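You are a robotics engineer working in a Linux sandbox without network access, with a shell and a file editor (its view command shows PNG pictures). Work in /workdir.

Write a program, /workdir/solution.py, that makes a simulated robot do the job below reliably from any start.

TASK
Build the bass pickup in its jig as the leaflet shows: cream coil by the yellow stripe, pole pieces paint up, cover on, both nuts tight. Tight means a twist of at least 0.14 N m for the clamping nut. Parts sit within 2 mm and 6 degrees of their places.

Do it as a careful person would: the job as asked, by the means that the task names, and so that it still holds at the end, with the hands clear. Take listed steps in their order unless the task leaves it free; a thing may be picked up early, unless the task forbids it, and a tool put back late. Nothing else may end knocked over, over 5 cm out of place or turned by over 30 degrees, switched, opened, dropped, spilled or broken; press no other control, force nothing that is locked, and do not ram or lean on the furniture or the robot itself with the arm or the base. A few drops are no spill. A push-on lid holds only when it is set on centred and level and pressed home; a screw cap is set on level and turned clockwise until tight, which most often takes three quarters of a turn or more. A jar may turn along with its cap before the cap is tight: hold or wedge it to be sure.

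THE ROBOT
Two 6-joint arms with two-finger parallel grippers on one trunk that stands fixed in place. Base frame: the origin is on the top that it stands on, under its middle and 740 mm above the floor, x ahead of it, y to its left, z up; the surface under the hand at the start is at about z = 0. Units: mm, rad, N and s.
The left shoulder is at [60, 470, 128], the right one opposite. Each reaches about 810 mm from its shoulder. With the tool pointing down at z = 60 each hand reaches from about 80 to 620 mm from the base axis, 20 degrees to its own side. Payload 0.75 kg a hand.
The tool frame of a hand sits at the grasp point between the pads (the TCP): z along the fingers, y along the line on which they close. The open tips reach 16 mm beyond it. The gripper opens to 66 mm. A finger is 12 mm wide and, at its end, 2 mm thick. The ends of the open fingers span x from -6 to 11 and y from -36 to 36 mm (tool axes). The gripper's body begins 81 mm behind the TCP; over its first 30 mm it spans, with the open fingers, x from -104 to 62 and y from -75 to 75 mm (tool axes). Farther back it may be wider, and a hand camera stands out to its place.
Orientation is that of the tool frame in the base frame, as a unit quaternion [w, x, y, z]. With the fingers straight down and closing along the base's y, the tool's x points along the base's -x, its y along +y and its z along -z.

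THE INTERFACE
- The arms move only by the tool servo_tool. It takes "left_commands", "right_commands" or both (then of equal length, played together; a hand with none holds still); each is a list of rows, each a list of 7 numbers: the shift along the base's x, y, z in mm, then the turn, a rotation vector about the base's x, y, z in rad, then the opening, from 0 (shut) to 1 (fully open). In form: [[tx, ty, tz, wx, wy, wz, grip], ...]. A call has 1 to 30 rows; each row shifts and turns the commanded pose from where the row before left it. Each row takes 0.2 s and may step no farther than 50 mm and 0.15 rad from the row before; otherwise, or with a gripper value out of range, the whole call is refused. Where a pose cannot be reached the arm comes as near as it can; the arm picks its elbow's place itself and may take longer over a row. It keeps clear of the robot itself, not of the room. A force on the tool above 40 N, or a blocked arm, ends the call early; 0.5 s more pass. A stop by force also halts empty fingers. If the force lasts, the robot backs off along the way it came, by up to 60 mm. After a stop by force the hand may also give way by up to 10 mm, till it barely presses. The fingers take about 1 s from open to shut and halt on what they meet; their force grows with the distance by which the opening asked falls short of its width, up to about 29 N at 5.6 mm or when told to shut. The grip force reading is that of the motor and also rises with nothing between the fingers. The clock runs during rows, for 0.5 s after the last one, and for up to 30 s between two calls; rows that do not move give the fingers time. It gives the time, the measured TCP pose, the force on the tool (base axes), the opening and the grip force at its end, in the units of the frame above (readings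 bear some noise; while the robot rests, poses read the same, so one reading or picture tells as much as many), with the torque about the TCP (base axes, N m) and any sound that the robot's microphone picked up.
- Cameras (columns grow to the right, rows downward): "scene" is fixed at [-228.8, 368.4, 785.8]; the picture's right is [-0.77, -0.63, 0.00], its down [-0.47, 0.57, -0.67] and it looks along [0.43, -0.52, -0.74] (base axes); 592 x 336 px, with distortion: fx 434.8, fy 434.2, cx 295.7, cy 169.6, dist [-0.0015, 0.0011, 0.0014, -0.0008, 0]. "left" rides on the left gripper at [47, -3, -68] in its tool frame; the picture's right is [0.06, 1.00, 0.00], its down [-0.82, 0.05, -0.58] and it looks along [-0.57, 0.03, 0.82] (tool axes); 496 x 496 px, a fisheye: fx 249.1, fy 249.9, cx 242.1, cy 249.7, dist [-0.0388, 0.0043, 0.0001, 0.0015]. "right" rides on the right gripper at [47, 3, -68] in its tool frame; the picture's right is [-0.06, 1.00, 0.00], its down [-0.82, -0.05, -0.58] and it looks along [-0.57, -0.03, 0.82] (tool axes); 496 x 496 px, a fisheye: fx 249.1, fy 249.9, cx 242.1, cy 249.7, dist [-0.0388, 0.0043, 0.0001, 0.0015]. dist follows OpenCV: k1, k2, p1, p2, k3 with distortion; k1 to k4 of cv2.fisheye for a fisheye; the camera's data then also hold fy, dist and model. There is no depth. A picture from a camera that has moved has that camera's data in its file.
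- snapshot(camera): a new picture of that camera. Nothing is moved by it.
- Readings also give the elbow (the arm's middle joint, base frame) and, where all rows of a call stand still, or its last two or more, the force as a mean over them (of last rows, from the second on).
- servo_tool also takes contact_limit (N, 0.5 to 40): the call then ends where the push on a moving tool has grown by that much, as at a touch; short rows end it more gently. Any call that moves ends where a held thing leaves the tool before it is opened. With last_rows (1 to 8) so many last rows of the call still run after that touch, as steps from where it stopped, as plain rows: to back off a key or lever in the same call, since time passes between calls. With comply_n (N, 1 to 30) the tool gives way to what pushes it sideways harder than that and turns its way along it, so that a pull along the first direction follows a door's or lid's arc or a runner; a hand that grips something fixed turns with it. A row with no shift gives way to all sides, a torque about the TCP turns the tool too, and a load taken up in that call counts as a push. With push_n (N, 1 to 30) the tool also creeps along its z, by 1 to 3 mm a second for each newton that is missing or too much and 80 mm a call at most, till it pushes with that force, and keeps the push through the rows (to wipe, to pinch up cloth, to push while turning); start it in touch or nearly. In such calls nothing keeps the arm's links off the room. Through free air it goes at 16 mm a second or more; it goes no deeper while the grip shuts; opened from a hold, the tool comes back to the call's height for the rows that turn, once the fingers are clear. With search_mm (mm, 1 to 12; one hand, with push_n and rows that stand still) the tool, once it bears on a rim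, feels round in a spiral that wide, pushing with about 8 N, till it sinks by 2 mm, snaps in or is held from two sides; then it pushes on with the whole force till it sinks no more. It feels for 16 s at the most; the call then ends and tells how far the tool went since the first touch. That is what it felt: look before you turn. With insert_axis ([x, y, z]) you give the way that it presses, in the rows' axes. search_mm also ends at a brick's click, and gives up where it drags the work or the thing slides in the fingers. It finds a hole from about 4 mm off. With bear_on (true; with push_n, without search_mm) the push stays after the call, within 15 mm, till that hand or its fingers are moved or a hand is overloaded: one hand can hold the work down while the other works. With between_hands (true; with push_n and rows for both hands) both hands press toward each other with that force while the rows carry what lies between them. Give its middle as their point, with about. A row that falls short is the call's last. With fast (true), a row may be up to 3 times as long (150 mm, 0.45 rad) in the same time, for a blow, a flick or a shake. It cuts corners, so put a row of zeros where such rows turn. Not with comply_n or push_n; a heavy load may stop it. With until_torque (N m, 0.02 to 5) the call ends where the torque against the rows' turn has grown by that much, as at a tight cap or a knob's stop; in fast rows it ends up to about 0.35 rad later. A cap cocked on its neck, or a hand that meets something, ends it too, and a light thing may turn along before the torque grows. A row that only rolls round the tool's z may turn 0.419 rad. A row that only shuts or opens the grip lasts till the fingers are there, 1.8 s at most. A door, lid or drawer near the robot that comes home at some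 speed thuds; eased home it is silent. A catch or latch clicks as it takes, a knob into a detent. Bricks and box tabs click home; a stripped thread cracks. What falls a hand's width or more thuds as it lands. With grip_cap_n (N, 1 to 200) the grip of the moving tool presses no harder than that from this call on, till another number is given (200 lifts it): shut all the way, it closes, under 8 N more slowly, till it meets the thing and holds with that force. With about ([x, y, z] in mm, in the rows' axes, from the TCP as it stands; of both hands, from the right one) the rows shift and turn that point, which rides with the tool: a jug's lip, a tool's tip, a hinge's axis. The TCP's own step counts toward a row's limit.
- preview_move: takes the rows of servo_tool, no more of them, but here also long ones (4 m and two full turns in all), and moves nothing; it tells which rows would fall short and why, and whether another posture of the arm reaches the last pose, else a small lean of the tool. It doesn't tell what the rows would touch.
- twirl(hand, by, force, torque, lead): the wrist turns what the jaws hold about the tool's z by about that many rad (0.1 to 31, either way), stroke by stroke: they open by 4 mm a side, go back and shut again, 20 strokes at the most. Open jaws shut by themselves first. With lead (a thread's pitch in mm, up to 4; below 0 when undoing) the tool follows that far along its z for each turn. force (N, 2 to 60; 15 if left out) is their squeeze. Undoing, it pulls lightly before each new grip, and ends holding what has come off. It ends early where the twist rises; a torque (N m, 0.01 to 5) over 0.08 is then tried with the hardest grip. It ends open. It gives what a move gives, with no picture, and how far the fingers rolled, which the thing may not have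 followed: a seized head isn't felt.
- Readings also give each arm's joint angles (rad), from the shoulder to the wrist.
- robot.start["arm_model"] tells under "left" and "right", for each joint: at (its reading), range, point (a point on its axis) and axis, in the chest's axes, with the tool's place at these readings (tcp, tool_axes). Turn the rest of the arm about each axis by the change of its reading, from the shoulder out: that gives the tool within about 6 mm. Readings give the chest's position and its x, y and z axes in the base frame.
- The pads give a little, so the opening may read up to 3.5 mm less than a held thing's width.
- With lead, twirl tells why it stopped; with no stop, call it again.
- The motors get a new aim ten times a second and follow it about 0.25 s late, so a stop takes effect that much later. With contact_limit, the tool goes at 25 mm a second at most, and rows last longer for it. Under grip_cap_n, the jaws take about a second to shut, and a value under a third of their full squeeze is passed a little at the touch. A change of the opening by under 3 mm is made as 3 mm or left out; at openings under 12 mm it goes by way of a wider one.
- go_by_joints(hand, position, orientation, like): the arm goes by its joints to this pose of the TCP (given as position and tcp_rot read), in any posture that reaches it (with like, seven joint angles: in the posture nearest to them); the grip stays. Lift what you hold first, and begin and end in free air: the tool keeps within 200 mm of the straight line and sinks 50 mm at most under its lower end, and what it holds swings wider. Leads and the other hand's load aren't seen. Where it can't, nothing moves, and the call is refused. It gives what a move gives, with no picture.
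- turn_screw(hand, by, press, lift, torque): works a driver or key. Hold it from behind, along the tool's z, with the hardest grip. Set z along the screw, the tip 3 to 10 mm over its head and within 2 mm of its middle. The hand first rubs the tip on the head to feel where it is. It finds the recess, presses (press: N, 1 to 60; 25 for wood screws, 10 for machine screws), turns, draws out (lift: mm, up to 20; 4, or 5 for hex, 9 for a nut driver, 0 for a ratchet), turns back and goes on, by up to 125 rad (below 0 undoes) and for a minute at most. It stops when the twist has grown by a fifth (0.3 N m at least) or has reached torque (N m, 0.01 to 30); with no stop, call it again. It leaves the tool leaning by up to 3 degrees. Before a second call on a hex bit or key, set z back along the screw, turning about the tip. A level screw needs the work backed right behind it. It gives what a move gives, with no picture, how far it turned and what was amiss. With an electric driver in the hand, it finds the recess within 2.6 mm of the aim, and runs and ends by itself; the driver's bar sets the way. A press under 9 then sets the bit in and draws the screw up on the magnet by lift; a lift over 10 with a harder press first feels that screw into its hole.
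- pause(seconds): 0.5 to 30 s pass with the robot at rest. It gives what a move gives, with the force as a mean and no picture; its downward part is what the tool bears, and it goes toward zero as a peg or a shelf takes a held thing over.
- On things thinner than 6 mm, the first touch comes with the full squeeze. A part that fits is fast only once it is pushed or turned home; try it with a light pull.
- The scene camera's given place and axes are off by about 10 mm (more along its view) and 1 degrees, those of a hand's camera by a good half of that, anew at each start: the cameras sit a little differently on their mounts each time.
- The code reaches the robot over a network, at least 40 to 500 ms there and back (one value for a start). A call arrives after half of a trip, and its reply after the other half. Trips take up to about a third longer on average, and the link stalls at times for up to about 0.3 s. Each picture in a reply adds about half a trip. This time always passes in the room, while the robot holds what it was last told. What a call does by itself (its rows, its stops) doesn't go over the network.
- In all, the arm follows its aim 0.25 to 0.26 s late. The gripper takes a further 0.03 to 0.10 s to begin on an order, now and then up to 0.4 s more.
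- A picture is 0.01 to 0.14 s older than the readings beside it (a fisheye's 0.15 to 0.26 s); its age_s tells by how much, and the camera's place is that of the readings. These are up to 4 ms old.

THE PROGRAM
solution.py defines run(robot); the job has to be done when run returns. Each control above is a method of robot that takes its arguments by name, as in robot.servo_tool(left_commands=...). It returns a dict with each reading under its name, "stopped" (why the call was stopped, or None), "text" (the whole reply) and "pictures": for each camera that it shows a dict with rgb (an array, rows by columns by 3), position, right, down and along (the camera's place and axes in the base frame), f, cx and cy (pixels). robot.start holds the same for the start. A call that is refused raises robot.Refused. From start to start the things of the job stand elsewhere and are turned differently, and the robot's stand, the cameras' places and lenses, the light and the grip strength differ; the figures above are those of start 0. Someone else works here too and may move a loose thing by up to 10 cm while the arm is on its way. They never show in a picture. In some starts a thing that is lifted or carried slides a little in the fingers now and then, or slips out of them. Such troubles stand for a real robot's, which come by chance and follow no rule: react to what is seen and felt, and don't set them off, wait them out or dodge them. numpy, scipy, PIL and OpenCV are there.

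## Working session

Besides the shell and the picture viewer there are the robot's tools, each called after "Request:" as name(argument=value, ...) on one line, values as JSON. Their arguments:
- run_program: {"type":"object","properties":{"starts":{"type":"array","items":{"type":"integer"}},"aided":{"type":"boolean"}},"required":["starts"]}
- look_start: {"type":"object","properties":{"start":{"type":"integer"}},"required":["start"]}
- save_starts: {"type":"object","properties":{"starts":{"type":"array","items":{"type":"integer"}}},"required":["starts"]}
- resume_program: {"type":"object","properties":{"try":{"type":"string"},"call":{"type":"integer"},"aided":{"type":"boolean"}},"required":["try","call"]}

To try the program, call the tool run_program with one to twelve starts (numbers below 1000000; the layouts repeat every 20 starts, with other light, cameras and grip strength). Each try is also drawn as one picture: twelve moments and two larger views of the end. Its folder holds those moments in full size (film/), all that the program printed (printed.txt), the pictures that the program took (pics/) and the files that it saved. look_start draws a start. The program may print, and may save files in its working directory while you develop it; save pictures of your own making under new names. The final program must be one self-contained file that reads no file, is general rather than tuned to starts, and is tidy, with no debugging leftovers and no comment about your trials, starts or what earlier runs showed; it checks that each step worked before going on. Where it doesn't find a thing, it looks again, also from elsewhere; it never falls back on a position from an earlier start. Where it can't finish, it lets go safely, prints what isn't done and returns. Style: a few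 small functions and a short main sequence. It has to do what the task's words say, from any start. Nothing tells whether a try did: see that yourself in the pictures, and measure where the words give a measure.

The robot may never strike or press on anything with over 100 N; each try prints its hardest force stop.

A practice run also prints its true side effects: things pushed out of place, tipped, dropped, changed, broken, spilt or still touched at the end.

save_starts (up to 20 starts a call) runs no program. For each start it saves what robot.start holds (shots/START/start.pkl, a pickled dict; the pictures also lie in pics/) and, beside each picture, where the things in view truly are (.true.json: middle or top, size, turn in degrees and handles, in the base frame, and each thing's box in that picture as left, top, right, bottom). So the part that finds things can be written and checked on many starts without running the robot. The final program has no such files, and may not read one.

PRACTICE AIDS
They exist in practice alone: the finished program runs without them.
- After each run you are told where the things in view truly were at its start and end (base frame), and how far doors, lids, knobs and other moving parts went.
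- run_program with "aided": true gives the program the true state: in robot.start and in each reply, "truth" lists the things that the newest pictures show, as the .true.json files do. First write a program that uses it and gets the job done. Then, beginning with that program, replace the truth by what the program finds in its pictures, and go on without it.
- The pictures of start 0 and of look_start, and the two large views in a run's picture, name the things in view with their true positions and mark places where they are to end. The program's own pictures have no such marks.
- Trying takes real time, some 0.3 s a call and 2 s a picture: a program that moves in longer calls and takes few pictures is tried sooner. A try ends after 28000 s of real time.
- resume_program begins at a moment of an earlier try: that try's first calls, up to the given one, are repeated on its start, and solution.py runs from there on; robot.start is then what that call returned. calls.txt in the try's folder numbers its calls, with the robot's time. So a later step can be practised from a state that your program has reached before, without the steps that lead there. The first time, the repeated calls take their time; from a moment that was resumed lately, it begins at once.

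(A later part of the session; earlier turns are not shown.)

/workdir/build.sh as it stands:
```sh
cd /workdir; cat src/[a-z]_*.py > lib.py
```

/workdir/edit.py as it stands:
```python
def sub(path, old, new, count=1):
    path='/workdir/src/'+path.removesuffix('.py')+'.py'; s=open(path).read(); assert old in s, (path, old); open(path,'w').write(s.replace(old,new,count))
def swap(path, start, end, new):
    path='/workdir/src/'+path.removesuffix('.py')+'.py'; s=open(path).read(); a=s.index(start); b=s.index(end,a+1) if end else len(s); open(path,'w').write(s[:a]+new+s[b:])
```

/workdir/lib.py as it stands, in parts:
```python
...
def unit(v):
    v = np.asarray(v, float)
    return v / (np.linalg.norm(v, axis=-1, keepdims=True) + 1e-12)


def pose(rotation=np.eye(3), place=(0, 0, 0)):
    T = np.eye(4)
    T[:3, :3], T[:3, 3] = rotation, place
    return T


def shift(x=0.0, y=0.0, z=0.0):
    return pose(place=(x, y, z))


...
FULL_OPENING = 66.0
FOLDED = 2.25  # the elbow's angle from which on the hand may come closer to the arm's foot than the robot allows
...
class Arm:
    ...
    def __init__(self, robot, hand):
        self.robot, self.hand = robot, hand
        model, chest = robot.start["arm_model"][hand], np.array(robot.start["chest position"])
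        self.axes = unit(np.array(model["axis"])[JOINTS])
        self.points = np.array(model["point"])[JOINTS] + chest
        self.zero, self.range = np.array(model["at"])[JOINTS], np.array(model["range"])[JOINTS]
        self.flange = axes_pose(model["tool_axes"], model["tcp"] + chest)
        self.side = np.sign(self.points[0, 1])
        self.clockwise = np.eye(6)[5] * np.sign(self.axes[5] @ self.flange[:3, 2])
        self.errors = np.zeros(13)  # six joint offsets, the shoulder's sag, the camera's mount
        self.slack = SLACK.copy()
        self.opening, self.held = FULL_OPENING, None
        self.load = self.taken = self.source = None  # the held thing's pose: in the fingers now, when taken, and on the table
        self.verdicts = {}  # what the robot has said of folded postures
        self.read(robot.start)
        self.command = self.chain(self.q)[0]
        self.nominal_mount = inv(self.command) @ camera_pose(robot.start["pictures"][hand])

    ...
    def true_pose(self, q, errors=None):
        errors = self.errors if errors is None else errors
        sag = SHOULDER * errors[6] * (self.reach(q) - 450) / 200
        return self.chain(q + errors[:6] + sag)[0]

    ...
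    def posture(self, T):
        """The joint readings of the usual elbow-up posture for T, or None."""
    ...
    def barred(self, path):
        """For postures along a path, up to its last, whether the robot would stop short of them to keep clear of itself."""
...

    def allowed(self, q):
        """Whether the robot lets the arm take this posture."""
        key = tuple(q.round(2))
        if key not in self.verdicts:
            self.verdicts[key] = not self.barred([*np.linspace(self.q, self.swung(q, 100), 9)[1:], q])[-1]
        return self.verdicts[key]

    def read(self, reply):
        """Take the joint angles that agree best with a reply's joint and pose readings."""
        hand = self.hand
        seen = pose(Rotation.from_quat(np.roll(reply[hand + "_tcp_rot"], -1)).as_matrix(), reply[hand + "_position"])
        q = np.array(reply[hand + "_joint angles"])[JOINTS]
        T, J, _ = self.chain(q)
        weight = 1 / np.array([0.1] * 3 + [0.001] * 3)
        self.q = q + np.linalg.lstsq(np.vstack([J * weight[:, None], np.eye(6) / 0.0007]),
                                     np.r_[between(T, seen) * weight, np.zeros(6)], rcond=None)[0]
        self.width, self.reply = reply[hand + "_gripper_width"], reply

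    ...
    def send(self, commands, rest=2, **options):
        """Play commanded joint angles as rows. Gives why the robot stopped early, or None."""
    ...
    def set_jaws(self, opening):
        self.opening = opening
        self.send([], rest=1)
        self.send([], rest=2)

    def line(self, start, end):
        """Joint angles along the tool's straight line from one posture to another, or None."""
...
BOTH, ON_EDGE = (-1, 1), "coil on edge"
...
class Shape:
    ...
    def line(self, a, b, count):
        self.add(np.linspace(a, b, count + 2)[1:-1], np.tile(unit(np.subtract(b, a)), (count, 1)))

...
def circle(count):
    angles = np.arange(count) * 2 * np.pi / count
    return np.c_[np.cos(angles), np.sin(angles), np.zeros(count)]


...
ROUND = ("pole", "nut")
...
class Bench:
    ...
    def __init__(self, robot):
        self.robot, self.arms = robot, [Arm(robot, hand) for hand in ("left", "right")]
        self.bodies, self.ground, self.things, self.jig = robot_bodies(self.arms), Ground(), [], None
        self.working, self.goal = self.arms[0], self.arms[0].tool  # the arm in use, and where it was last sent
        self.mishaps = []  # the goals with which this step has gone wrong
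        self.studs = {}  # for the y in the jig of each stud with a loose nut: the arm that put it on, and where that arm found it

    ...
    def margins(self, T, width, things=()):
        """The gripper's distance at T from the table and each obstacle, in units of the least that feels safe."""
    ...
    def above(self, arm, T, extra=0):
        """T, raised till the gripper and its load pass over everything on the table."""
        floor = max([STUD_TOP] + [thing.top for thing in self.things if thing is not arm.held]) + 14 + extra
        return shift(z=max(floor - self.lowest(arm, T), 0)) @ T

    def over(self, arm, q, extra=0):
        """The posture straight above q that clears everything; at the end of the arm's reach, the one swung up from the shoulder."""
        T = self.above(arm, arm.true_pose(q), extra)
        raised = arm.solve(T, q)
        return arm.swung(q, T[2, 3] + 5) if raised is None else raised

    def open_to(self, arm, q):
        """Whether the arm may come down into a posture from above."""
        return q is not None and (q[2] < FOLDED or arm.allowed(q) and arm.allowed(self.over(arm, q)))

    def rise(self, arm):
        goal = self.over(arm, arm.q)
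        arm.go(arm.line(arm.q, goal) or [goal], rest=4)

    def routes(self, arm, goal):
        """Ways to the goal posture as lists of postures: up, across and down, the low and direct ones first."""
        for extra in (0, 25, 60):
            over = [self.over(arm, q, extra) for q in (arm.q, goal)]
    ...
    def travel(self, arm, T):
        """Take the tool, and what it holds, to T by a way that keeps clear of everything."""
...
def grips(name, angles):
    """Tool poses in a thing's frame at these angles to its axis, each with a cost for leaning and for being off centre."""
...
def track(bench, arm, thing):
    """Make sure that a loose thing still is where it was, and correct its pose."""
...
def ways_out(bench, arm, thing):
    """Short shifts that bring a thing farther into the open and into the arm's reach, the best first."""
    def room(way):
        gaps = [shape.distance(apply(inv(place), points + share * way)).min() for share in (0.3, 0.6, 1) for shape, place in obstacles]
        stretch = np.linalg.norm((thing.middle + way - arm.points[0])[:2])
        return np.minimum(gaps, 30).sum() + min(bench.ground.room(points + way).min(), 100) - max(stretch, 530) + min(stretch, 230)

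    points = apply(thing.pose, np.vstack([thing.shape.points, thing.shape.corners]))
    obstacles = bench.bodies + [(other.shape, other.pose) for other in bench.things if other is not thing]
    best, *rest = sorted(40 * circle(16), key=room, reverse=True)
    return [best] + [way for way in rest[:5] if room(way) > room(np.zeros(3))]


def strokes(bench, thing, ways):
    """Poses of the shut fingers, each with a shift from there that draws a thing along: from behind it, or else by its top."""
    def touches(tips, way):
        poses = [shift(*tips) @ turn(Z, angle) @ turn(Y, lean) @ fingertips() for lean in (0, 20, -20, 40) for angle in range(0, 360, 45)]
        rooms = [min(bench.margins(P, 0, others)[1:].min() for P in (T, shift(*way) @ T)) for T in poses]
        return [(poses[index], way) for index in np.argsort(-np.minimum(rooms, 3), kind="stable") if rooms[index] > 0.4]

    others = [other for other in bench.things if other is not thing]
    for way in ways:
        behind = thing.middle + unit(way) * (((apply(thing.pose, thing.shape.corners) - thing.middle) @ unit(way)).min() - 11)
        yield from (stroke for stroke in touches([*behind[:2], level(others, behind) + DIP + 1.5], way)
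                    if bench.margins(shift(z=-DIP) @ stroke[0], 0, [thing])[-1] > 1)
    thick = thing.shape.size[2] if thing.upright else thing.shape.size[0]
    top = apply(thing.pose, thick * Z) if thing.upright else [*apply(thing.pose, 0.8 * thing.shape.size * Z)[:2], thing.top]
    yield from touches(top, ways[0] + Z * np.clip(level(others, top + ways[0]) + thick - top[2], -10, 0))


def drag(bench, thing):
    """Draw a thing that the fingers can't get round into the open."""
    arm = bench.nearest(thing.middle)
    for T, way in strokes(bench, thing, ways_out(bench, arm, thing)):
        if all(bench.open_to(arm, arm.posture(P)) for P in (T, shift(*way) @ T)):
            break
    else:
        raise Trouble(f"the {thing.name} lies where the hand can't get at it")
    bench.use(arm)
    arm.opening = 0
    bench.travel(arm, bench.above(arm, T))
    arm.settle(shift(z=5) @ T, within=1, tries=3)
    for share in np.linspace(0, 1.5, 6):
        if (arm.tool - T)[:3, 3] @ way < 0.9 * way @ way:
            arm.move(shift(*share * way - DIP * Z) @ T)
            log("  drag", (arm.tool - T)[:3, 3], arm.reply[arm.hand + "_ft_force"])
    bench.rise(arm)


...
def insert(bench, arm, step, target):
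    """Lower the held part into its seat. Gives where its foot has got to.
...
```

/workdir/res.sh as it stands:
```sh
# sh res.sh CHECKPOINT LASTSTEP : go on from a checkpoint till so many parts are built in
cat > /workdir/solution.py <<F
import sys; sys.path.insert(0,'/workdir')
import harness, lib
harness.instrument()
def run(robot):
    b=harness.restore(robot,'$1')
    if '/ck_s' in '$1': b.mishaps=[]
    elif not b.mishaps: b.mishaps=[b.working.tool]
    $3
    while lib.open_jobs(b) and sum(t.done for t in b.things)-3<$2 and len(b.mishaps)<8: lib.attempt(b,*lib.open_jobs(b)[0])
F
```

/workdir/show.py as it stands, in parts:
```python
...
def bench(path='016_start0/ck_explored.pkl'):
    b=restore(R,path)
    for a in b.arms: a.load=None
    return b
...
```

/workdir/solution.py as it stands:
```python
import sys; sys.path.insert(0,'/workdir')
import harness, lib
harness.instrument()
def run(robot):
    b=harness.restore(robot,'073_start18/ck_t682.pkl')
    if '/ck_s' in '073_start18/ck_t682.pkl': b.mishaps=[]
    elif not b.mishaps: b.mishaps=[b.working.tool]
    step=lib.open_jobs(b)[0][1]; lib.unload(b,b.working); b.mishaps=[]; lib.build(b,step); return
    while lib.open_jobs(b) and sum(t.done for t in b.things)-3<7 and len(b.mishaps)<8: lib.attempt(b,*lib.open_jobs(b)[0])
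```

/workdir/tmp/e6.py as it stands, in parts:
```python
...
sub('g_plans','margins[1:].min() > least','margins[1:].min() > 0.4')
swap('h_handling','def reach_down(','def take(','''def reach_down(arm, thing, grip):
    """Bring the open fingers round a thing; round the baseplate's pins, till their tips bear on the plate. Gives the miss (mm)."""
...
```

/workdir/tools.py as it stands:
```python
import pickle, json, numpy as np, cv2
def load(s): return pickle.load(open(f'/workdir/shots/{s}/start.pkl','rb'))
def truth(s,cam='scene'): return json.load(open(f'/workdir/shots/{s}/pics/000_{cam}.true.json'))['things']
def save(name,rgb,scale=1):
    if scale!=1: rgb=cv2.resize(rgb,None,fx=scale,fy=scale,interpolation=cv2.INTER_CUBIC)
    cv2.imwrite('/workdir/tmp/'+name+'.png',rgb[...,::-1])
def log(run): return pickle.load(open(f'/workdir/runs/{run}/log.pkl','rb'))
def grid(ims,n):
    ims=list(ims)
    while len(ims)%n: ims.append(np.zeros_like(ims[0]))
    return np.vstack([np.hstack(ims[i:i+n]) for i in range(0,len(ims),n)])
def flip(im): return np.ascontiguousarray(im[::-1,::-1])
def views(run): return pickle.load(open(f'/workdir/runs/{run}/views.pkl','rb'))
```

Request:
resume_program(try="073_start18", call=682)

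```text
start 18: the program crashed; ended at 1828 s after 505 calls; force stops 0; side effects: none; picture: runs/081_start18/film.png
truly, at the start (base frame, mm): pickup baseplate middle [83.0, 235.0, 18.0], turned -90.0 degrees; pickup coil middle [208.0, 132.0, 6.0], turned 140.0 degrees; pole piece middle [-7.0, -145.0, 10.0], turned 33.0 degrees; pole piece middle [72.0, -250.0, 14.0], turned -90.0 degrees; pole piece middle [57.0, -140.0, 10.0], turned -86.0 degrees; pole piece middle [275.0, -179.0, 10.0], turned -154.0 degrees; pickup coil middle [170.0, 357.0, 6.0], turned 95.0 degrees; pole piece middle [104.0, -145.0, 5.0], turned -169.0 degrees; pole piece middle [-4.0, -344.0, 10.0], turned -124.0 degrees; pole piece middle [-68.0, -267.0, 10.0], turned -85.0 degrees; pickup cover middle [341.0, 244.0, 10.0], turned -135.0 degrees; clamping nut middle [275.0, -132.0, 11.0], turned 50.0 degrees; clamping nut middle [217.0, -267.0, 11.0], turned 177.0 degrees; leaflet middle [440.0, -74.0, 133.0], turned -96.0 degrees
truly, at the end (base frame, mm): pickup baseplate middle [113.0, 0.0, 32.0], turned -90.0 degrees; pickup coil middle [96.0, 0.0, 36.0], turned 90.0 degrees; pole piece middle [-7.0, -145.0, 10.0], turned 33.0 degrees; pole piece middle [72.0, -250.0, 14.0], turned -90.0 degrees; pole piece middle [57.0, -140.0, 10.0], turned -86.0 degrees; pole piece middle [275.0, -179.0, 10.0], turned -154.0 degrees; pickup coil middle [129.0, 1.0, 36.0], turned -90.0 degrees; pole piece middle [9.0, -360.0, 5.0], turned -7.0 degrees; pickup cover middle [341.0, 244.0, 10.0], turned -135.0 degrees; clamping nut middle [275.0, -132.0, 11.0], turned 50.0 degrees; clamping nut middle [217.0, -267.0, 11.0], turned 177.0 degrees; leaflet middle [440.0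, -74.0, 133.0], turned -96.0 degrees
Traceback (most recent call last):
  File "solution.py", line 8, in run
    step=lib.open_jobs(b)[0][1]; lib.unload(b,b.working); b.mishaps=[]; lib.build(b,step); return
                                                                        ~~~~~~~~~^^^^^^^^
  File "/workdir/harness.py", line 55, in b2
    build(b,step); checkpoint(b,f"s{sum(t.done for t in b.things)-4}")
    ~~~~~^^^^^^^^
  File "/workdir/lib.py", line 1802, in build
    plan = fetch(bench, step)
  File "/workdir/lib.py", line 1741, in fetch
    drag(bench, part)
    ~~~~^^^^^^^^^^^^^
  File "/workdir/lib.py", line 1516, in drag
    raise Trouble(f"the {thing.name} lies where the hand can't get at it")
lib.Trouble: the pole lies where the hand can't get at it
```

```bash
cd /workdir; grep -v "^ \[\|   round\|   flat" runs/081_start18/log.txt | cut -c1-150 | grep "TROUBLE\|FETCH\|STOP\|DRAG\|checkpoint\|drag" | head -40; grep -c preview runs/081_start18/calls.txt; grep -c PREVIEW runs/081_start18/log.txt
```

```text
DRAG blue [ -10.81 -357.05    4.56] [-0.09 -1.   -0.  ]
  drag [-0.75  1.04 -2.06] [-3.7, 0.1, 18.2]
  drag [ 0.19  1.53 -2.  ] [-13.8, -12.4, 21.5]
  drag [10.28 10.82 -2.04] [-6.9, -14.4, 17.2]
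  drag [22.02 21.7  -2.06] [-1.5, -13.5, 12.0]
  drag [29.95 29.93 -2.03] [-2.2, -13.7, 11.5]
DRAG blue [   7.22 -358.67    4.52] [-0.09 -1.    0.  ]
440
13
```

```bash
cd /workdir; cat > tmp/e.py <<'E'
import sys; sys.path.insert(0,'/workdir')
from edit import *
sub('h_handling','''    best, *rest = sorted(40 * circle(16), key=room, reverse=True)
''','''    rolls = thing.name in ROUND and abs(thing.pose[2, 2]) < 0.7
    ways = np.outer(BOTH, unit(np.cross(Z, thing.pose[:3, 2]))) if rolls else circle(16)
    best, *rest = sorted(40 * ways, key=room, reverse=True)
''')
E
python tmp/e.py; sh build.sh; sh res.sh 073_start18/ck_t682.pkl 7 "step=lib.open_jobs(b)[0][1]; lib.unload(b,b.working); b.mishaps=[]; lib.attempt(b,lib.build,step); return"
```

```text
(no output)
```

Request:
resume_program(try="073_start18", call=682)

```text
start 18: the program ran to its end; ended at 1758 s after 448 calls; force stops 0; side effects: none; picture: runs/082_start18/film.png
truly, at the start (base frame, mm): pickup baseplate middle [83.0, 235.0, 18.0], turned -90.0 degrees; pickup coil middle [208.0, 132.0, 6.0], turned 140.0 degrees; pole piece middle [-7.0, -145.0, 10.0], turned 33.0 degrees; pole piece middle [72.0, -250.0, 14.0], turned -90.0 degrees; pole piece middle [57.0, -140.0, 10.0], turned -86.0 degrees; pole piece middle [275.0, -179.0, 10.0], turned -154.0 degrees; pickup coil middle [170.0, 357.0, 6.0], turned 95.0 degrees; pole piece middle [104.0, -145.0, 5.0], turned -169.0 degrees; pole piece middle [-4.0, -344.0, 10.0], turned -124.0 degrees; pole piece middle [-68.0, -267.0, 10.0], turned -85.0 degrees; pickup cover middle [341.0, 244.0, 10.0], turned -135.0 degrees; clamping nut middle [275.0, -132.0, 11.0], turned 50.0 degrees; clamping nut middle [217.0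, -267.0, 11.0], turned 177.0 degrees; leaflet middle [440.0, -74.0, 133.0], turned -96.0 degrees
truly, at the end (base frame, mm): pickup baseplate middle [113.0, 0.0, 32.0], turned -90.0 degrees; pickup coil middle [96.0, 0.0, 36.0], turned 90.0 degrees; pole piece middle [-7.0, -145.0, 10.0], turned 33.0 degrees; pole piece middle [57.0, -140.0, 10.0], turned -86.0 degrees; pole piece middle [275.0, -179.0, 10.0], turned -154.0 degrees; pickup coil middle [129.0, 1.0, 36.0], turned -90.0 degrees; pole piece middle [-9.0, -358.0, 5.0], turned 170.0 degrees; pickup cover middle [341.0, 244.0, 10.0], turned -135.0 degrees; clamping nut middle [275.0, -132.0, 11.0], turned 50.0 degrees
Mishap on trying to fit a blue pole: right hand out of reach, approached as far as the arm can
```

```bash
cd /workdir; grep -v "^ \[\|   round\|   flat" runs/082_start18/log.txt | cut -c1-150 | grep "TROUBLE\|FETCH\|STOP\|DRAG\|checkpoint\|drag" | head -40; grep -c preview runs/082_start18/calls.txt
```

```text
FETCH blue right 63.8 [ -10.83 -357.13    4.63] [-0.12 -0.99  0.  ] to [ 245.   -311.34    4.55] lean 45
STOP right [  28.02 -332.13   91.75] ["right hand out of reach, approached as far as the arm can: row 19 (row 19: the arm would meet the robot's body;
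TROUBLE right hand out of reach, approached as far as the arm can
427
```

```bash
cd /workdir; sed -n '/FETCH blue/,$p' runs/082_start18/log.txt | cut -c1-130; cat > tmp/a.py <<'E'
import sys; sys.path.insert(0,'/workdir')
from show import *
b=bench('073_start18/ck_t682.pkl'); a=b.arms[1]; thing=[t for t in b.things if t.kind=='blue' and not t.done][0]
g=[g for c,g in grips('pole',(135,135))]
for gg in g:
    T=b.above(a,thing.pose@gg); q=a.posture(T)
    if q is None or b.margins(thing.pose@gg,16)[0]<-0.2: continue
    a.q=a.posture(shift(50,-300,120)@DOWN); a.opening=24
    print(T[:3,3],q)
    for route in b.routes(a,q):
        legs=[a.line(u,v) for u,v in zip([a.q]+route,route)]
        if any(l is None for l in legs): print(None); continue
        across=[a.true_pose(x) for l in legs[1:-1] for x in l][:-1]
        print(len(route),a.true_pose(route[1])[:3,3],min(b.margins(P,24)[1:].min() for P in across), np.array([x[2] for x in legs[-2]]))
E
python tmp/a.py
```

```text
FETCH blue right 63.8 [ -10.83 -357.13    4.63] [-0.12 -0.99  0.  ] to [ 245.   -311.34    4.55] lean 45
PREVIEW right hand would fall short: row 10, 11, 12, 13, 14 (row 10: the arm would meet the robot's body; short by 10.0 mm and 0.1
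PREVIEW right hand would fall short: row 26 (row 26: the arm would meet the robot's body; short by 16.0 mm and 0.07 rad; no clear 
PREVIEW right hand would fall short: row 22 (row 22: the arm would meet the robot's body; short by 10.0 mm and 0.052 rad; no clear
PREVIEW right hand would fall short: row 23, 24 (row 23: the arm would meet the robot's body; short by 6.0 mm and 0.035 rad; no cl
PREVIEW right hand would fall short: row 25, 26 (row 25: the arm would meet the robot's body; short by 15.0 mm and 0.07 rad; no cl
PREVIEW right hand would fall short: row 14 (row 14: the arm would meet the robot's body; short by 22.0 mm and 0.0 rad; no clear p
PREVIEW right hand would fall short: row 27 (row 27: the arm would meet the robot's body; short by 21.0 mm and 0.0 rad; no clear p
PREVIEW right hand would fall short: row 23 (row 23: the arm would meet the robot's body; short by 22.0 mm and 0.0 rad; no clear p
PREVIEW right hand would fall short: row 24 (row 24: the arm would meet the robot's body; short by 22.0 mm and 0.0 rad; no clear p
PREVIEW right hand would fall short: row 27 (row 27: the arm would meet the robot's body; short by 20.0 mm and 0.0 rad; no clear p
PREVIEW right hand would fall short: row 16 (row 16: the arm would meet the robot's body; short by 22.0 mm and 0.0 rad; no clear p
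PREVIEW right hand would fall short: row 29 (row 29: the arm would meet the robot's body; short by 20.0 mm and 0.0 rad; no clear p
PREVIEW right hand would fall short: row 25 (row 25: the arm would meet the robot's body; short by 19.0 mm and 0.0 rad; no clear p
PREVIEW right hand would fall short: row 26 (row 26: the arm would meet the robot's body; short by 23.0 mm and 0.0 rad; no clear p
PREVIEW right hand would fall short: row 29 (row 29: the arm would meet the robot's body; short by 20.0 mm and 0.0 rad; no clear p
ODD 1129 right hand out of reach, approached as far as the arm can row 19 (row 19: the arm would meet the robot's body; short by 4
STOP right [  28.02 -332.13   91.75] ["right hand out of reach, approached as far as the arm can: row 19 (row 19: the arm would me
TROUBLE right hand out of reach, approached as far as the arm can
[  -9.88 -349.12   81.32] [ 1.78 -0.03  2.37  0.21  1.56 -2.85]
3 [  -9.88 -349.12   81.32] 1.563754982733447 [2.46 2.45 2.45 2.45 2.44 2.44 2.44 2.43 2.43 2.43 2.42 2.42 2.42 2.41 2.41 2.41 2.41 2.4  2.4  2.4  2.4  2.39 2.39 2.39 2.39 2.38 2.38 2.38 2.38 2.38 2.37 2.37 2.37 2.37 2.37]
5 [ 199.98 -220.04  120.  ] 3.252755043808505 [2.16 2.19 2.23 2.26 2.29 2.32 2.34 2.36 2.37]
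5 [  99.99 -220.02  120.  ] 3.4415542217528707 [2.25 2.27 2.29 2.31 2.34 2.37]
5 [   0.   -219.98  120.  ] 3.7580143955771432 [2.23 2.25 2.28 2.32 2.37]
5 [ 239.96 -300.06  120.  ] 2.5204237396174975 [2.28 2.31 2.34 2.37 2.39 2.4  2.41 2.39 2.37]
3 [  -9.88 -349.12  106.32] 1.8421479196321446 [2.46 2.45 2.45 2.44 2.43 2.43 2.42 2.42 2.41 2.41 2.4  2.4  2.39 2.39 2.39 2.38 2.38 2.38 2.37 2.37 2.36 2.36 2.36 2.36 2.35 2.35 2.35 2.34 2.34 2.34 2.34 2.34 2.33 2.33 2.33]
5 [ 199.98 -220.04  120.  ] 3.653804956402937 [2.15 2.18 2.21 2.24 2.26 2.29 2.31 2.32 2.33]
5 [  99.99 -220.02  120.  ] 4.179312219705436 [2.24 2.25 2.26 2.28 2.31 2.33]
5 [   0.   -219.98  120.  ] 4.2107056549979704 [2.22 2.22 2.25 2.28 2.33]
5 [ 239.96 -300.06  120.  ] 2.604668568653924 [2.28 2.3  2.32 2.34 2.36 2.37 2.37 2.36 2.33]
3 [  -9.88 -349.12  141.32] 3.581773829870531 [2.4  2.39 2.39 2.38 2.37 2.37 2.36 2.36 2.35 2.35 2.34 2.34 2.33 2.33 2.32 2.32 2.31 2.31 2.31 2.3  2.3  2.3  2.29 2.29 2.29 2.29 2.28 2.28 2.28 2.28 2.28 2.27 2.27 2.27 2.27]
5 [ 199.98 -220.04  141.32] 4.425738952489166 [2.1  2.12 2.15 2.18 2.2  2.22 2.24 2.26 2.27]
5 [  99.99 -220.02  141.32] 4.873748010751015 [2.18 2.19 2.2  2.22 2.24 2.27]
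5 [   0.   -219.98  141.32] 4.894020988041951 [2.16 2.16 2.18 2.22 2.27]
5 [ 239.95 -300.06  141.32] 3.6065316131565073 [2.22 2.24 2.26 2.28 2.29 2.3  2.3  2.29 2.27]
[  -7.79 -357.38   80.  ] [ 2.12 -0.69  2.66 -0.01  1.16  2.28]
3 [  -7.79 -357.38   79.99] -1.7960061460671197 [2.51 2.55 2.59 2.63 2.66]
5 [ 199.98 -220.04  120.  ] -2.0993723362498486 [2.22 2.3  2.38 2.45 2.51 2.56 2.61 2.64 2.66]
5 [  99.99 -220.02  120.  ] -1.8941349815584803 [2.32 2.41 2.49 2.56 2.61 2.66]
5 [   0.   -219.98  120.  ] -1.2638287674926088 [2.32 2.41 2.5  2.59 2.66]
5 [ 239.96 -300.06  120.  ] -2.1685115237239283 [2.32 2.38 2.44 2.49 2.54 2.58 2.61 2.64 2.66 2.66 2.66]
3 [  -7.79 -357.38  104.99] -0.0866208937737624 [2.5  2.53 2.55 2.57 2.59]
5 [ 199.98 -220.04  120.  ] -0.2001077242085401 [2.21 2.29 2.36 2.42 2.47 2.52 2.55 2.58 2.59]
5 [  99.99 -220.02  120.  ] -0.12870213756131846 [2.31 2.39 2.45 2.51 2.56 2.59]
5 [   0.   -219.98  120.  ] -0.08617844446715552 [2.31 2.39 2.46 2.53 2.59]
5 [ 239.96 -300.06  120.  ] -0.658772508895044 [2.31 2.37 2.42 2.47 2.51 2.54 2.57 2.59 2.6  2.6  2.59]
3 [  -7.79 -357.38  140.  ] 1.4921384532811188 [2.43 2.45 2.47 2.48 2.49]
5 [ 199.98 -220.04  140.  ] 1.4444225141466018 [2.16 2.23 2.29 2.35 2.39 2.43 2.46 2.48 2.49]
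5 [  99.99 -220.02  140.  ] 2.1892365220368157 [2.26 2.32 2.38 2.43 2.46 2.49]
5 [   0.   -219.98  140.  ] 2.649646366788732 [2.25 2.32 2.39 2.44 2.49]
5 [ 239.95 -300.06  140.  ] 0.48718444241450104 [2.26 2.31 2.36 2.4  2.43 2.46 2.48 2.5  2.5  2.5  2.49]
[ -12.73 -356.83   81.94] [ 2.44 -0.43  2.55 -0.21  1.31  2.68]
3 [ -12.73 -356.83   81.94] -0.09383328868978698 [2.47 2.49 2.5  2.51 2.52 2.53 2.54 2.55]
5 [ 199.98 -220.04  120.  ] -0.3327327305753996 [2.18 2.24 2.29 2.35 2.4  2.44 2.48 2.51 2.54 2.55 2.55]
5 [  99.99 -220.02  120.  ] -0.2726085978985325 [2.28 2.33 2.38 2.42 2.46 2.5  2.53 2.55]
5 [   0.   -219.98  120.  ] -0.03228047896439218 [2.29 2.35 2.42 2.49 2.55]
5 [ 239.96 -300.06  120.  ] -0.7329841523153694 [2.3  2.34 2.38 2.42 2.46 2.5  2.53 2.55 2.57 2.57 2.57 2.56 2.55]
3 [ -12.73 -356.83  106.94] 1.11372291756559 [2.47 2.47 2.47 2.48 2.48 2.49 2.49 2.49]
5 [ 199.98 -220.04  120.  ] 0.8878571432957123 [2.18 2.23 2.28 2.33 2.37 2.41 2.44 2.47 2.49 2.49 2.49]
5 [  99.99 -220.02  120.  ] 1.1204339081245291 [2.27 2.31 2.35 2.39 2.43 2.46 2.48 2.49]
5 [   0.   -219.98  120.  ] 1.575040375284305 [2.27 2.33 2.39 2.44 2.49]
5 [ 239.96 -300.06  120.  ] 0.8698255991233891 [2.29 2.33 2.37 2.4  2.44 2.47 2.49 2.51 2.52 2.53 2.52 2.51 2.49]
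3 [ -12.73 -356.83  141.94] 3.3444026983247883 [2.41 2.4  2.4  2.4  2.4  2.4  2.4  2.4 ]
5 [ 199.98 -220.04  141.94] 3.3040165819666396 [2.12 2.17 2.22 2.26 2.3  2.34 2.37 2.39 2.4  2.41 2.4 ]
5 [  99.99 -220.02  141.94] 3.8068583102318674 [2.22 2.25 2.29 2.32 2.35 2.37 2.39 2.4 ]
5 [   0.   -219.98  141.94] 4.110152660341044 [2.21 2.26 2.31 2.36 2.4 ]
5 [ 239.95 -300.06  141.94] 2.130213067684651 [2.23 2.27 2.3  2.34 2.37 2.39 2.41 2.43 2.44 2.44 2.43 2.42 2.4 ]
[  -3.21 -357.89   79.55] [ 1.53 -0.8   2.75  0.36  1.18  1.55]
3 [  -3.21 -357.89   79.55] -1.1371589843165986 [2.55 2.65 2.75]
5 [ 199.98 -220.04  120.  ] -1.829160766516868 [2.21 2.3  2.38 2.45 2.52 2.59 2.65 2.7  2.75]
5 [  99.99 -220.02  120.  ] -1.102077812058609 [2.33 2.42 2.5  2.59 2.67 2.75]
5 [   0.   -219.98  120.  ] -0.4479552650293072 [2.32 2.43 2.54 2.65 2.75]
5 [ 239.96 -300.06  120.  ] -2.6543879236187666 [2.33 2.4  2.47 2.53 2.59 2.64 2.69 2.72 2.75]
3 [  -3.21 -357.89  104.54] -1.0604044875658478 [2.53 2.6  2.68]
5 [ 199.98 -220.04  120.  ] -1.8355627392024403 [2.21 2.29 2.36 2.42 2.49 2.54 2.59 2.64 2.68]
5 [  99.99 -220.02  120.  ] -1.182424041251689 [2.32 2.4  2.47 2.55 2.62 2.68]
5 [   0.   -219.98  120.  ] -0.5287651317316118 [2.31 2.41 2.5  2.59 2.68]
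5 [ 239.96 -300.06  120.  ] -1.8358285794818467 [2.32 2.39 2.45 2.51 2.55 2.6  2.63 2.66 2.68]
3 [  -3.21 -357.89  139.55] 0.9541676407542353 [2.46 2.51 2.58]
5 [ 199.98 -220.04  140.  ] 0.08632411761286092 [2.16 2.23 2.3  2.36 2.41 2.46 2.5  2.54 2.58]
5 [  99.99 -220.02  140.  ] 0.4658832636421295 [2.26 2.33 2.4  2.46 2.52 2.58]
5 [   0.   -219.98  140.  ] 0.5638870490816322 [2.26 2.34 2.42 2.5  2.58]
5 [ 239.95 -300.06  140.  ] -0.41619606251695973 [2.27 2.33 2.39 2.43 2.47 2.51 2.54 2.56 2.58]
[ -13.75 -356.71   80.  ] [ 2.16 -0.67  2.65 -0.01  1.15 -0.82]
3 [ -13.76 -356.71   79.99] -2.309965528267749 [2.47 2.49 2.5  2.51 2.52 2.53 2.54 2.55 2.56 2.57 2.58 2.59 2.6  2.61 2.62 2.62 2.63 2.64 2.65 2.65]
5 [ 199.98 -220.04  120.  ] -2.100098469589446 [2.22 2.3  2.38 2.45 2.51 2.56 2.6  2.64 2.65]
5 [  99.99 -220.02  120.  ] -1.708618282925742 [2.31 2.39 2.45 2.51 2.57 2.62 2.65]
5 [   0.   -219.98  120.  ] -0.6495690119004952 [2.32 2.41 2.5  2.58 2.65]
5 [ 239.96 -300.06  120.  ] -2.1689766428863533 [2.32 2.38 2.44 2.49 2.54 2.58 2.61 2.64 2.65 2.66 2.65]
3 [ -13.76 -356.71  104.99] -0.2801144040170756 [2.47 2.48 2.49 2.5  2.5  2.51 2.52 2.52 2.53 2.54 2.54 2.55 2.55 2.56 2.56 2.57 2.57 2.58 2.58 2.59]
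5 [ 199.98 -220.04  120.  ] -0.2008725648889569 [2.21 2.29 2.36 2.42 2.47 2.52 2.55 2.57 2.59]
5 [  99.99 -220.02  120.  ] -0.1300209563349366 [2.31 2.39 2.45 2.51 2.55 2.59]
5 [   0.   -219.98  120.  ] -0.08780989214235053 [2.31 2.39 2.46 2.53 2.59]
5 [ 239.96 -300.06  120.  ] -0.2368648137806088 [2.31 2.37 2.42 2.47 2.51 2.54 2.57 2.59 2.6  2.59 2.59]
3 [ -13.76 -356.71  140.  ] 1.4104333643951936 [2.41 2.42 2.42 2.43 2.43 2.44 2.44 2.45 2.45 2.46 2.46 2.46 2.47 2.47 2.47 2.48 2.48 2.48 2.48 2.48]
5 [ 199.98 -220.04  140.  ] 1.7331546323069391 [2.16 2.23 2.29 2.35 2.39 2.43 2.46 2.48 2.48]
5 [  99.99 -220.02  140.  ] 2.5194009477845043 [2.26 2.32 2.38 2.42 2.46 2.48]
5 [   0.   -219.98  140.  ] 2.6480059634355237 [2.25 2.32 2.38 2.44 2.48]
5 [ 239.95 -300.06  140.  ] 0.6307487507607406 [2.26 2.31 2.36 2.4  2.43 2.46 2.48 2.49 2.5  2.49 2.48]
[ -18.33 -356.2    79.55] [ 2.46 -0.41  2.54 -0.21  1.3  -0.44]
3 [ -18.33 -356.2    79.55] -0.46145343816903317 [2.47 2.47 2.48 2.49 2.49 2.5  2.5  2.51 2.51 2.52 2.52 2.53 2.53 2.53 2.53 2.54 2.54]
5 [ 199.98 -220.04  120.  ] -0.42711461951384416 [2.18 2.24 2.3  2.35 2.4  2.44 2.48 2.51 2.53 2.54 2.54]
5 [  99.99 -220.02  120.  ] 0.09929020770084346 [2.28 2.33 2.38 2.42 2.46 2.5  2.52 2.54]
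5 [   0.   -219.98  120.  ] 1.2236404485566394 [2.28 2.35 2.42 2.48 2.54]
5 [ 239.96 -300.06  120.  ] -0.8029743724398218 [2.29 2.34 2.38 2.42 2.45 2.49 2.52 2.54 2.56 2.57 2.57 2.57 2.56 2.54]
3 [ -18.33 -356.2   104.54] 0.838934482738534 [2.46 2.47 2.47 2.47 2.47 2.47 2.48 2.48 2.48 2.48 2.48 2.48 2.48 2.48 2.48 2.48 2.48]
5 [ 199.98 -220.04  120.  ] 1.0453749428095978 [2.18 2.23 2.28 2.33 2.37 2.41 2.44 2.47 2.48 2.49 2.48]
5 [  99.99 -220.02  120.  ] 1.0582083322127072 [2.27 2.31 2.35 2.39 2.42 2.45 2.47 2.48]
5 [   0.   -219.98  120.  ] 1.6087942937189161 [2.27 2.33 2.38 2.44 2.48]
5 [ 239.96 -300.06  120.  ] 0.5556443430841967 [2.29 2.33 2.36 2.4  2.43 2.46 2.48 2.5  2.52 2.52 2.52 2.52 2.5  2.48]
3 [ -18.33 -356.2   139.55] 3.0770494787108227 [2.41 2.41 2.41 2.4  2.4  2.4  2.4  2.4  2.4  2.4  2.4  2.4  2.4  2.4  2.4  2.4  2.39]
5 [ 199.98 -220.04  140.  ] 3.5078280979720757 [2.13 2.18 2.22 2.27 2.31 2.34 2.37 2.39 2.4  2.4  2.39]
5 [  99.99 -220.02  140.  ] 3.7927805124395686 [2.22 2.26 2.29 2.32 2.35 2.37 2.39 2.39]
5 [   0.   -219.98  140.  ] 3.991435129479357 [2.22 2.26 2.31 2.35 2.39]
5 [ 239.95 -300.06  140.  ] 2.2221987460508843 [2.24 2.27 2.3  2.33 2.36 2.39 2.41 2.43 2.44 2.44 2.44 2.43 2.41 2.39]
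[  -8.82 -357.27   81.94] [ 1.59 -0.8   2.75  0.36  1.17 -1.53]
3 [  -8.82 -357.27   81.94] -3.6528785678431492 [2.47 2.48 2.49 2.5  2.51 2.52 2.53 2.55 2.56 2.57 2.58 2.59 2.6  2.61 2.62 2.64 2.65 2.66 2.67 2.68 2.7  2.71 2.72 2.73 2.75]
5 [ 199.98 -220.04  120.  ] -1.97308769536583 [2.22 2.3  2.38 2.45 2.52 2.59 2.64 2.7  2.75]
5 [  99.99 -220.02  120.  ] -1.1545806046247555 [2.33 2.42 2.5  2.59 2.67 2.75]
5 [   0.   -219.98  120.  ] -0.42456161164048806 [2.32 2.43 2.54 2.64 2.75]
5 [ 239.96 -300.06  120.  ] -2.8561006278710006 [2.33 2.41 2.48 2.54 2.59 2.64 2.68 2.72 2.75]
3 [  -8.81 -357.26  106.93] -1.9839488176017288 [2.47 2.48 2.49 2.49 2.5  2.51 2.52 2.52 2.53 2.54 2.55 2.56 2.57 2.57 2.58 2.59 2.6  2.61 2.62 2.63 2.64 2.65 2.66 2.67 2.67]
5 [ 199.98 -220.04  120.  ] -1.7517942218189544 [2.21 2.29 2.36 2.43 2.49 2.54 2.59 2.64 2.67]
5 [  99.99 -220.02  120.  ] -1.1284297672092678 [2.32 2.4  2.47 2.54 2.61 2.67]
5 [   0.   -219.98  120.  ] -0.5319139954657258 [2.31 2.41 2.5  2.59 2.67]
5 [ 239.96 -300.06  120.  ] -2.0025726610524437 [2.33 2.39 2.46 2.51 2.56 2.6  2.63 2.66 2.67]
3 [  -8.82 -357.27  141.94] 0.031182642297869118 [2.41 2.42 2.42 2.43 2.44 2.44 2.45 2.45 2.46 2.47 2.47 2.48 2.48 2.49 2.5  2.5  2.51 2.52 2.53 2.53 2.54 2.55 2.55 2.56 2.57]
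5 [ 199.98 -220.04  141.94] 0.39843106072774265 [2.15 2.23 2.29 2.35 2.41 2.46 2.5  2.54 2.57]
5 [  99.99 -220.02  141.94] 1.0103677330218812 [2.26 2.33 2.4  2.46 2.52 2.57]
5 [   0.   -219.98  141.94] 1.0925174307549819 [2.25 2.34 2.42 2.5  2.57]
5 [ 239.95 -300.06  141.94] -0.28384551512220685 [2.27 2.33 2.38 2.43 2.47 2.51 2.53 2.55 2.57]
```

```bash
cd /workdir; cat > tmp/e.py <<'E'
import sys; sys.path.insert(0,'/workdir')
from edit import *
swap('b_arm','    def allowed(self, q):','    def read(self, reply):','')
sub('b_arm','''        self.verdicts = {}  # what the robot has said of folded postures
''','')
swap('f_bench','    def open_to(self, arm, q):','    def rise(self, arm):','''    def open_to(self, arm, q):
        """Whether the robot lets the arm come down into a posture from above."""
        if q is None or q[2] < FOLDED:
            return q is not None
        key = arm.hand, *q.round(2)
        if key not in self.verdicts:
            high = self.over(arm, q, 25)
            self.verdicts[key] = not any(arm.barred([*np.linspace(arm.q, high, 8, endpoint=False), *np.linspace(high, q, 5)])[-5:])
        return self.verdicts[key]

''')
sub('f_bench','''        self.studs = {}''','''        self.verdicts = {}  # what the robot has said of postures near the arms' feet
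        self.studs = {}''')
E
python tmp/e.py; sh build.sh; sed -i 's/    for a in b.arms: a.verdicts=.*/    b.verdicts=getattr(b,"verdicts",{})/' harness.py; sh res.sh 073_start18/ck_t682.pkl 7 "step=lib.open_jobs(b)[0][1]; lib.unload(b,b.working); b.mishaps=[]; lib.attempt(b,lib.build,step); return"
```

```text
(no output)
```

Request:
resume_program(try="073_start18", call=682)

```text
start 18: the program ran to its end; ended at 1883 s after 370 calls; force stops 0; side effects: none; picture: runs/083_start18/film.png
truly, at the start (base frame, mm): pickup baseplate middle [83.0, 235.0, 18.0], turned -90.0 degrees; pickup coil middle [208.0, 132.0, 6.0], turned 140.0 degrees; pole piece middle [-7.0, -145.0, 10.0], turned 33.0 degrees; pole piece middle [72.0, -250.0, 14.0], turned -90.0 degrees; pole piece middle [57.0, -140.0, 10.0], turned -86.0 degrees; pole piece middle [275.0, -179.0, 10.0], turned -154.0 degrees; pickup coil middle [170.0, 357.0, 6.0], turned 95.0 degrees; pole piece middle [104.0, -145.0, 5.0], turned -169.0 degrees; pole piece middle [-4.0, -344.0, 10.0], turned -124.0 degrees; pole piece middle [-68.0, -267.0, 10.0], turned -85.0 degrees; pickup cover middle [341.0, 244.0, 10.0], turned -135.0 degrees; clamping nut middle [275.0, -132.0, 11.0], turned 50.0 degrees; clamping nut middle [217.0, -267.0, 11.0], turned 177.0 degrees; leaflet middle [440.0, -74.0, 133.0], turned -96.0 degrees
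truly, at the end (base frame, mm): pickup baseplate middle [113.0, 0.0, 32.0], turned -90.0 degrees; pickup coil middle [96.0, 0.0, 36.0], turned 90.0 degrees; pole piece middle [-7.0, -145.0, 10.0], turned 33.0 degrees; pole piece middle [72.0, -250.0, 14.0], turned -90.0 degrees; pole piece middle [57.0, -140.0, 10.0], turned -86.0 degrees; pole piece middle [275.0, -179.0, 10.0], turned -154.0 degrees; pickup coil middle [129.0, 1.0, 36.0], turned -90.0 degrees; pole piece middle [131.0, -167.0, 10.0], turned -176.0 degrees; pole piece middle [5.0, -361.0, 5.0], turned 172.0 degrees; pickup cover middle [341.0, 244.0, 10.0], turned -135.0 degrees; clamping nut middle [275.0, -132.0, 11.0], turned 50.0 degrees; clamping nut middle [217.0, -267.0, 11.0], turned 177.0 degrees
Mishap on trying to fit a blue pole: right hand out of reach, approached as far as the arm can
```

```bash
cd /workdir; grep -v "^ \[\|   round\|   flat" runs/083_start18/log.txt | cut -c1-120 | grep "TROUBLE\|FETCH\|STOP\|DRAG\|checkpoint\|drag" | head -30; grep -c preview runs/083_start18/calls.txt
```

```text
DRAG blue [ -10.88 -357.33    4.42] [-0.09 -1.   -0.  ]
  drag [-0.6   0.35 -3.77] [-0.5, 0.4, 5.8]
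  drag [-12.95   1.08  -4.86] [6.2, -3.7, 1.5]
  drag [-24.2    3.52  -4.82] [6.2, -4.6, 2.0]
  drag [-36.36   3.5   -4.74] [6.7, -5.3, 2.6]
DRAG blue [   3.53 -359.13    4.53] [-0.11 -0.99  0.  ]
  drag [-2.64  1.08 -0.57] [-6.3, 2.0, 21.2]
  drag [-11.45   1.73  -4.35] [6.1, -4.6, 1.8]
  drag [-23.69   2.88  -4.08] [6.5, -5.1, 1.8]
  drag [-36.47   4.66  -3.87] [5.4, -4.9, 1.7]
DRAG blue [   3.19 -359.77    4.4 ] [-0.09 -1.   -0.  ]
STOP right [  -4.55 -354.58   77.22] ["right hand out of reach, approached as far as the arm can: row 16 (row 16: the ar
TROUBLE right hand out of reach, approached as far as the arm can
260
```

```bash
cd /workdir; cat > tmp/e.py <<'E'
import sys; sys.path.insert(0,'/workdir')
from edit import *
sub('h_handling','yield from touches(top, ways[0] + Z','yield from touches(top - 3.5 * unit(ways[0]), ways[0] + Z')
E
python tmp/e.py; sh build.sh; sh res.sh 073_start18/ck_t682.pkl 7 "step=lib.open_jobs(b)[0][1]; lib.unload(b,b.working); b.mishaps=[]; lib.attempt(b,lib.build,step); return"
```

```text
(no output)
```

Request:
resume_program(try="073_start18", call=682)

```text
start 18: the program ran to its end; ended at 1770 s after 297 calls; force stops 0; side effects: none; picture: runs/084_start18/film.png
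truly, at the start (base frame, mm): pickup baseplate middle [83.0, 235.0, 18.0], turned -90.0 degrees; pickup coil middle [208.0, 132.0, 6.0], turned 140.0 degrees; pole piece middle [-7.0, -145.0, 10.0], turned 33.0 degrees; pole piece middle [72.0, -250.0, 14.0], turned -90.0 degrees; pole piece middle [57.0, -140.0, 10.0], turned -86.0 degrees; pole piece middle [275.0, -179.0, 10.0], turned -154.0 degrees; pickup coil middle [170.0, 357.0, 6.0], turned 95.0 degrees; pole piece middle [104.0, -145.0, 5.0], turned -169.0 degrees; pole piece middle [-4.0, -344.0, 10.0], turned -124.0 degrees; pole piece middle [-68.0, -267.0, 10.0], turned -85.0 degrees; pickup cover middle [341.0, 244.0, 10.0], turned -135.0 degrees; clamping nut middle [275.0, -132.0, 11.0], turned 50.0 degrees; clamping nut middle [217.0, -267.0, 11.0], turned 177.0 degrees; leaflet middle [440.0, -74.0, 133.0], turned -96.0 degrees
truly, at the end (base frame, mm): pickup baseplate middle [113.0, 0.0, 32.0], turned -90.0 degrees; pickup coil middle [96.0, 0.0, 36.0], turned 90.0 degrees; pole piece middle [-7.0, -145.0, 10.0], turned 33.0 degrees; pole piece middle [72.0, -250.0, 14.0], turned -90.0 degrees; pole piece middle [57.0, -140.0, 10.0], turned -86.0 degrees; pole piece middle [275.0, -179.0, 10.0], turned -154.0 degrees; pickup coil middle [129.0, 1.0, 36.0], turned -90.0 degrees; pole piece middle [6.0, -361.0, 5.0], turned -9.0 degrees; pickup cover middle [341.0, 244.0, 10.0], turned -135.0 degrees; clamping nut middle [275.0, -132.0, 11.0], turned 50.0 degrees; clamping nut middle [217.0, -267.0, 11.0], turned 177.0 degrees; leaflet middle [440.0, -74.0, 133.0], turned -96.0 degrees
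Mishap on trying to fit a blue pole: the pole lies where the hand can't get at it
```

```bash
cd /workdir; grep -v "^ \[\|   round\|   flat" runs/084_start18/log.txt | cut -c1-120 | grep "TROUBLE\|FETCH\|STOP\|DRAG\|checkpoint\|drag" | head -30; grep -c preview runs/084_start18/calls.txt
```

```text
DRAG blue [ -10.72 -357.07    4.64] [-0.1 -1.   0. ]
  drag [-0.98  0.48  2.71] [-3.6, 2.3, 37.2]
  drag [-12.11   1.02  -3.81] [5.1, -4.4, 2.7]
  drag [-24.     4.08  -4.61] [6.7, -5.3, 1.5]
  drag [-36.96   4.09  -4.58] [6.3, -4.1, 1.1]
DRAG blue [   4.52 -359.29    4.59] [-0.12 -0.99  0.  ]
TROUBLE the pole lies where the hand can't get at it
236
```

```bash
cd /workdir; cat > tmp/e.py <<'E'
import sys; sys.path.insert(0,'/workdir')
from edit import *
sub('h_handling','''    arm.opening = 0
    bench.travel(arm, bench.above(arm, T))
''','''    arm.opening, middle = 0, thing.middle
    bench.travel(arm, bench.above(arm, T))
    arm.send([], rest=2)
    track(bench, arm, thing)
    T = shift(*(thing.middle - middle)[:2]) @ T
''')
E
python tmp/e.py; sh build.sh; sh res.sh 073_start18/ck_t682.pkl 7 "step=lib.open_jobs(b)[0][1]; lib.unload(b,b.working); b.mishaps=[]; lib.attempt(b,lib.build,step); return"
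```

```text
(no output)
```

Request:
resume_program(try="073_start18", call=682)

```text
start 18: the program ran to its end; ended at 1691 s after 241 calls; force stops 0; side effects: none; picture: runs/085_start18/film.png
truly, at the start (base frame, mm): pickup baseplate middle [83.0, 235.0, 18.0], turned -90.0 degrees; pickup coil middle [208.0, 132.0, 6.0], turned 140.0 degrees; pole piece middle [-7.0, -145.0, 10.0], turned 33.0 degrees; pole piece middle [72.0, -250.0, 14.0], turned -90.0 degrees; pole piece middle [57.0, -140.0, 10.0], turned -86.0 degrees; pole piece middle [275.0, -179.0, 10.0], turned -154.0 degrees; pickup coil middle [170.0, 357.0, 6.0], turned 95.0 degrees; pole piece middle [104.0, -145.0, 5.0], turned -169.0 degrees; pole piece middle [-4.0, -344.0, 10.0], turned -124.0 degrees; pole piece middle [-68.0, -267.0, 10.0], turned -85.0 degrees; pickup cover middle [341.0, 244.0, 10.0], turned -135.0 degrees; clamping nut middle [275.0, -132.0, 11.0], turned 50.0 degrees; clamping nut middle [217.0, -267.0, 11.0], turned 177.0 degrees; leaflet middle [440.0, -74.0, 133.0], turned -96.0 degrees
truly, at the end (base frame, mm): pickup baseplate middle [113.0, 0.0, 32.0], turned -90.0 degrees; pickup coil middle [96.0, 0.0, 36.0], turned 90.0 degrees; pole piece middle [-7.0, -145.0, 10.0], turned 33.0 degrees; pole piece middle [72.0, -250.0, 14.0], turned -90.0 degrees; pole piece middle [57.0, -140.0, 10.0], turned -86.0 degrees; pole piece middle [275.0, -179.0, 10.0], turned -154.0 degrees; pickup coil middle [129.0, 1.0, 36.0], turned -90.0 degrees; pole piece middle [131.0, -167.0, 10.0], turned -176.0 degrees; pole piece middle [-9.0, -358.0, 5.0], turned 170.0 degrees; pickup cover middle [341.0, 244.0, 10.0], turned -135.0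 degrees; clamping nut middle [275.0, -132.0, 11.0], turned 50.0 degrees; clamping nut middle [217.0, -267.0, 11.0], turned 177.0 degrees
Mishap on trying to fit a blue pole: the pole is no longer where it was
```

```bash
cd /workdir; grep -v "^ \[\|   round\|   flat" runs/085_start18/log.txt | cut -c1-120 | grep "TROUBLE\|FETCH\|STOP\|DRAG\|checkpoint\|drag\|track" | head -30; grep -c preview runs/085_start18/calls.txt
```

```text
DRAG blue [ -10.75 -357.24    4.59] [-0.12 -0.99  0.  ]
[3] track blue 0.00 0 [-0.  0.  0.  0.  0.  0.]
TROUBLE the pole is no longer where it was
217
```

```bash
cd /workdir; cat > tmp/e.py <<'E'
import sys; sys.path.insert(0,'/workdir')
from edit import *
sub('h_handling','''    arm.opening, middle = 0, thing.middle
''','''    arm.opening, middle = FULL_OPENING / 2, thing.middle
''')
sub('h_handling','''    T = shift(*(thing.middle - middle)[:2]) @ T
''','''    T = shift(*(thing.middle - middle)[:2]) @ T
    arm.set_jaws(0)
''')
E
python tmp/e.py; sh build.sh; sh res.sh 073_start18/ck_t682.pkl 7 "step=lib.open_jobs(b)[0][1]; lib.unload(b,b.working); b.mishaps=[]; lib.attempt(b,lib.build,step); return"
```

```text
(no output)
```

Request:
resume_program(try="073_start18", call=682)

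```text
start 18: the program ran to its end; ended at 1785 s after 305 calls; force stops 0; side effects: none; picture: runs/086_start18/film.png
truly, at the start (base frame, mm): pickup baseplate middle [83.0, 235.0, 18.0], turned -90.0 degrees; pickup coil middle [208.0, 132.0, 6.0], turned 140.0 degrees; pole piece middle [-7.0, -145.0, 10.0], turned 33.0 degrees; pole piece middle [72.0, -250.0, 14.0], turned -90.0 degrees; pole piece middle [57.0, -140.0, 10.0], turned -86.0 degrees; pole piece middle [275.0, -179.0, 10.0], turned -154.0 degrees; pickup coil middle [170.0, 357.0, 6.0], turned 95.0 degrees; pole piece middle [104.0, -145.0, 5.0], turned -169.0 degrees; pole piece middle [-4.0, -344.0, 10.0], turned -124.0 degrees; pole piece middle [-68.0, -267.0, 10.0], turned -85.0 degrees; pickup cover middle [341.0, 244.0, 10.0], turned -135.0 degrees; clamping nut middle [275.0, -132.0, 11.0], turned 50.0 degrees; clamping nut middle [217.0, -267.0, 11.0], turned 177.0 degrees; leaflet middle [440.0, -74.0, 133.0], turned -96.0 degrees
truly, at the end (base frame, mm): pickup baseplate middle [113.0, 0.0, 32.0], turned -90.0 degrees; pickup coil middle [96.0, 0.0, 36.0], turned 90.0 degrees; pole piece middle [-7.0, -145.0, 10.0], turned 33.0 degrees; pole piece middle [72.0, -250.0, 14.0], turned -90.0 degrees; pole piece middle [57.0, -140.0, 10.0], turned -86.0 degrees; pole piece middle [275.0, -179.0, 10.0], turned -154.0 degrees; pickup coil middle [129.0, 1.0, 36.0], turned -90.0 degrees; pole piece middle [4.0, -360.0, 5.0], turned 174.0 degrees; pickup cover middle [341.0, 244.0, 10.0], turned -135.0 degrees; clamping nut middle [275.0, -132.0, 11.0], turned 50.0 degrees; clamping nut middle [217.0, -267.0, 11.0], turned 177.0 degrees; leaflet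 middle [440.0, -74.0, 133.0], turned -96.0 degrees
Mishap on trying to fit a blue pole: the pole lies where the hand can't get at it
```

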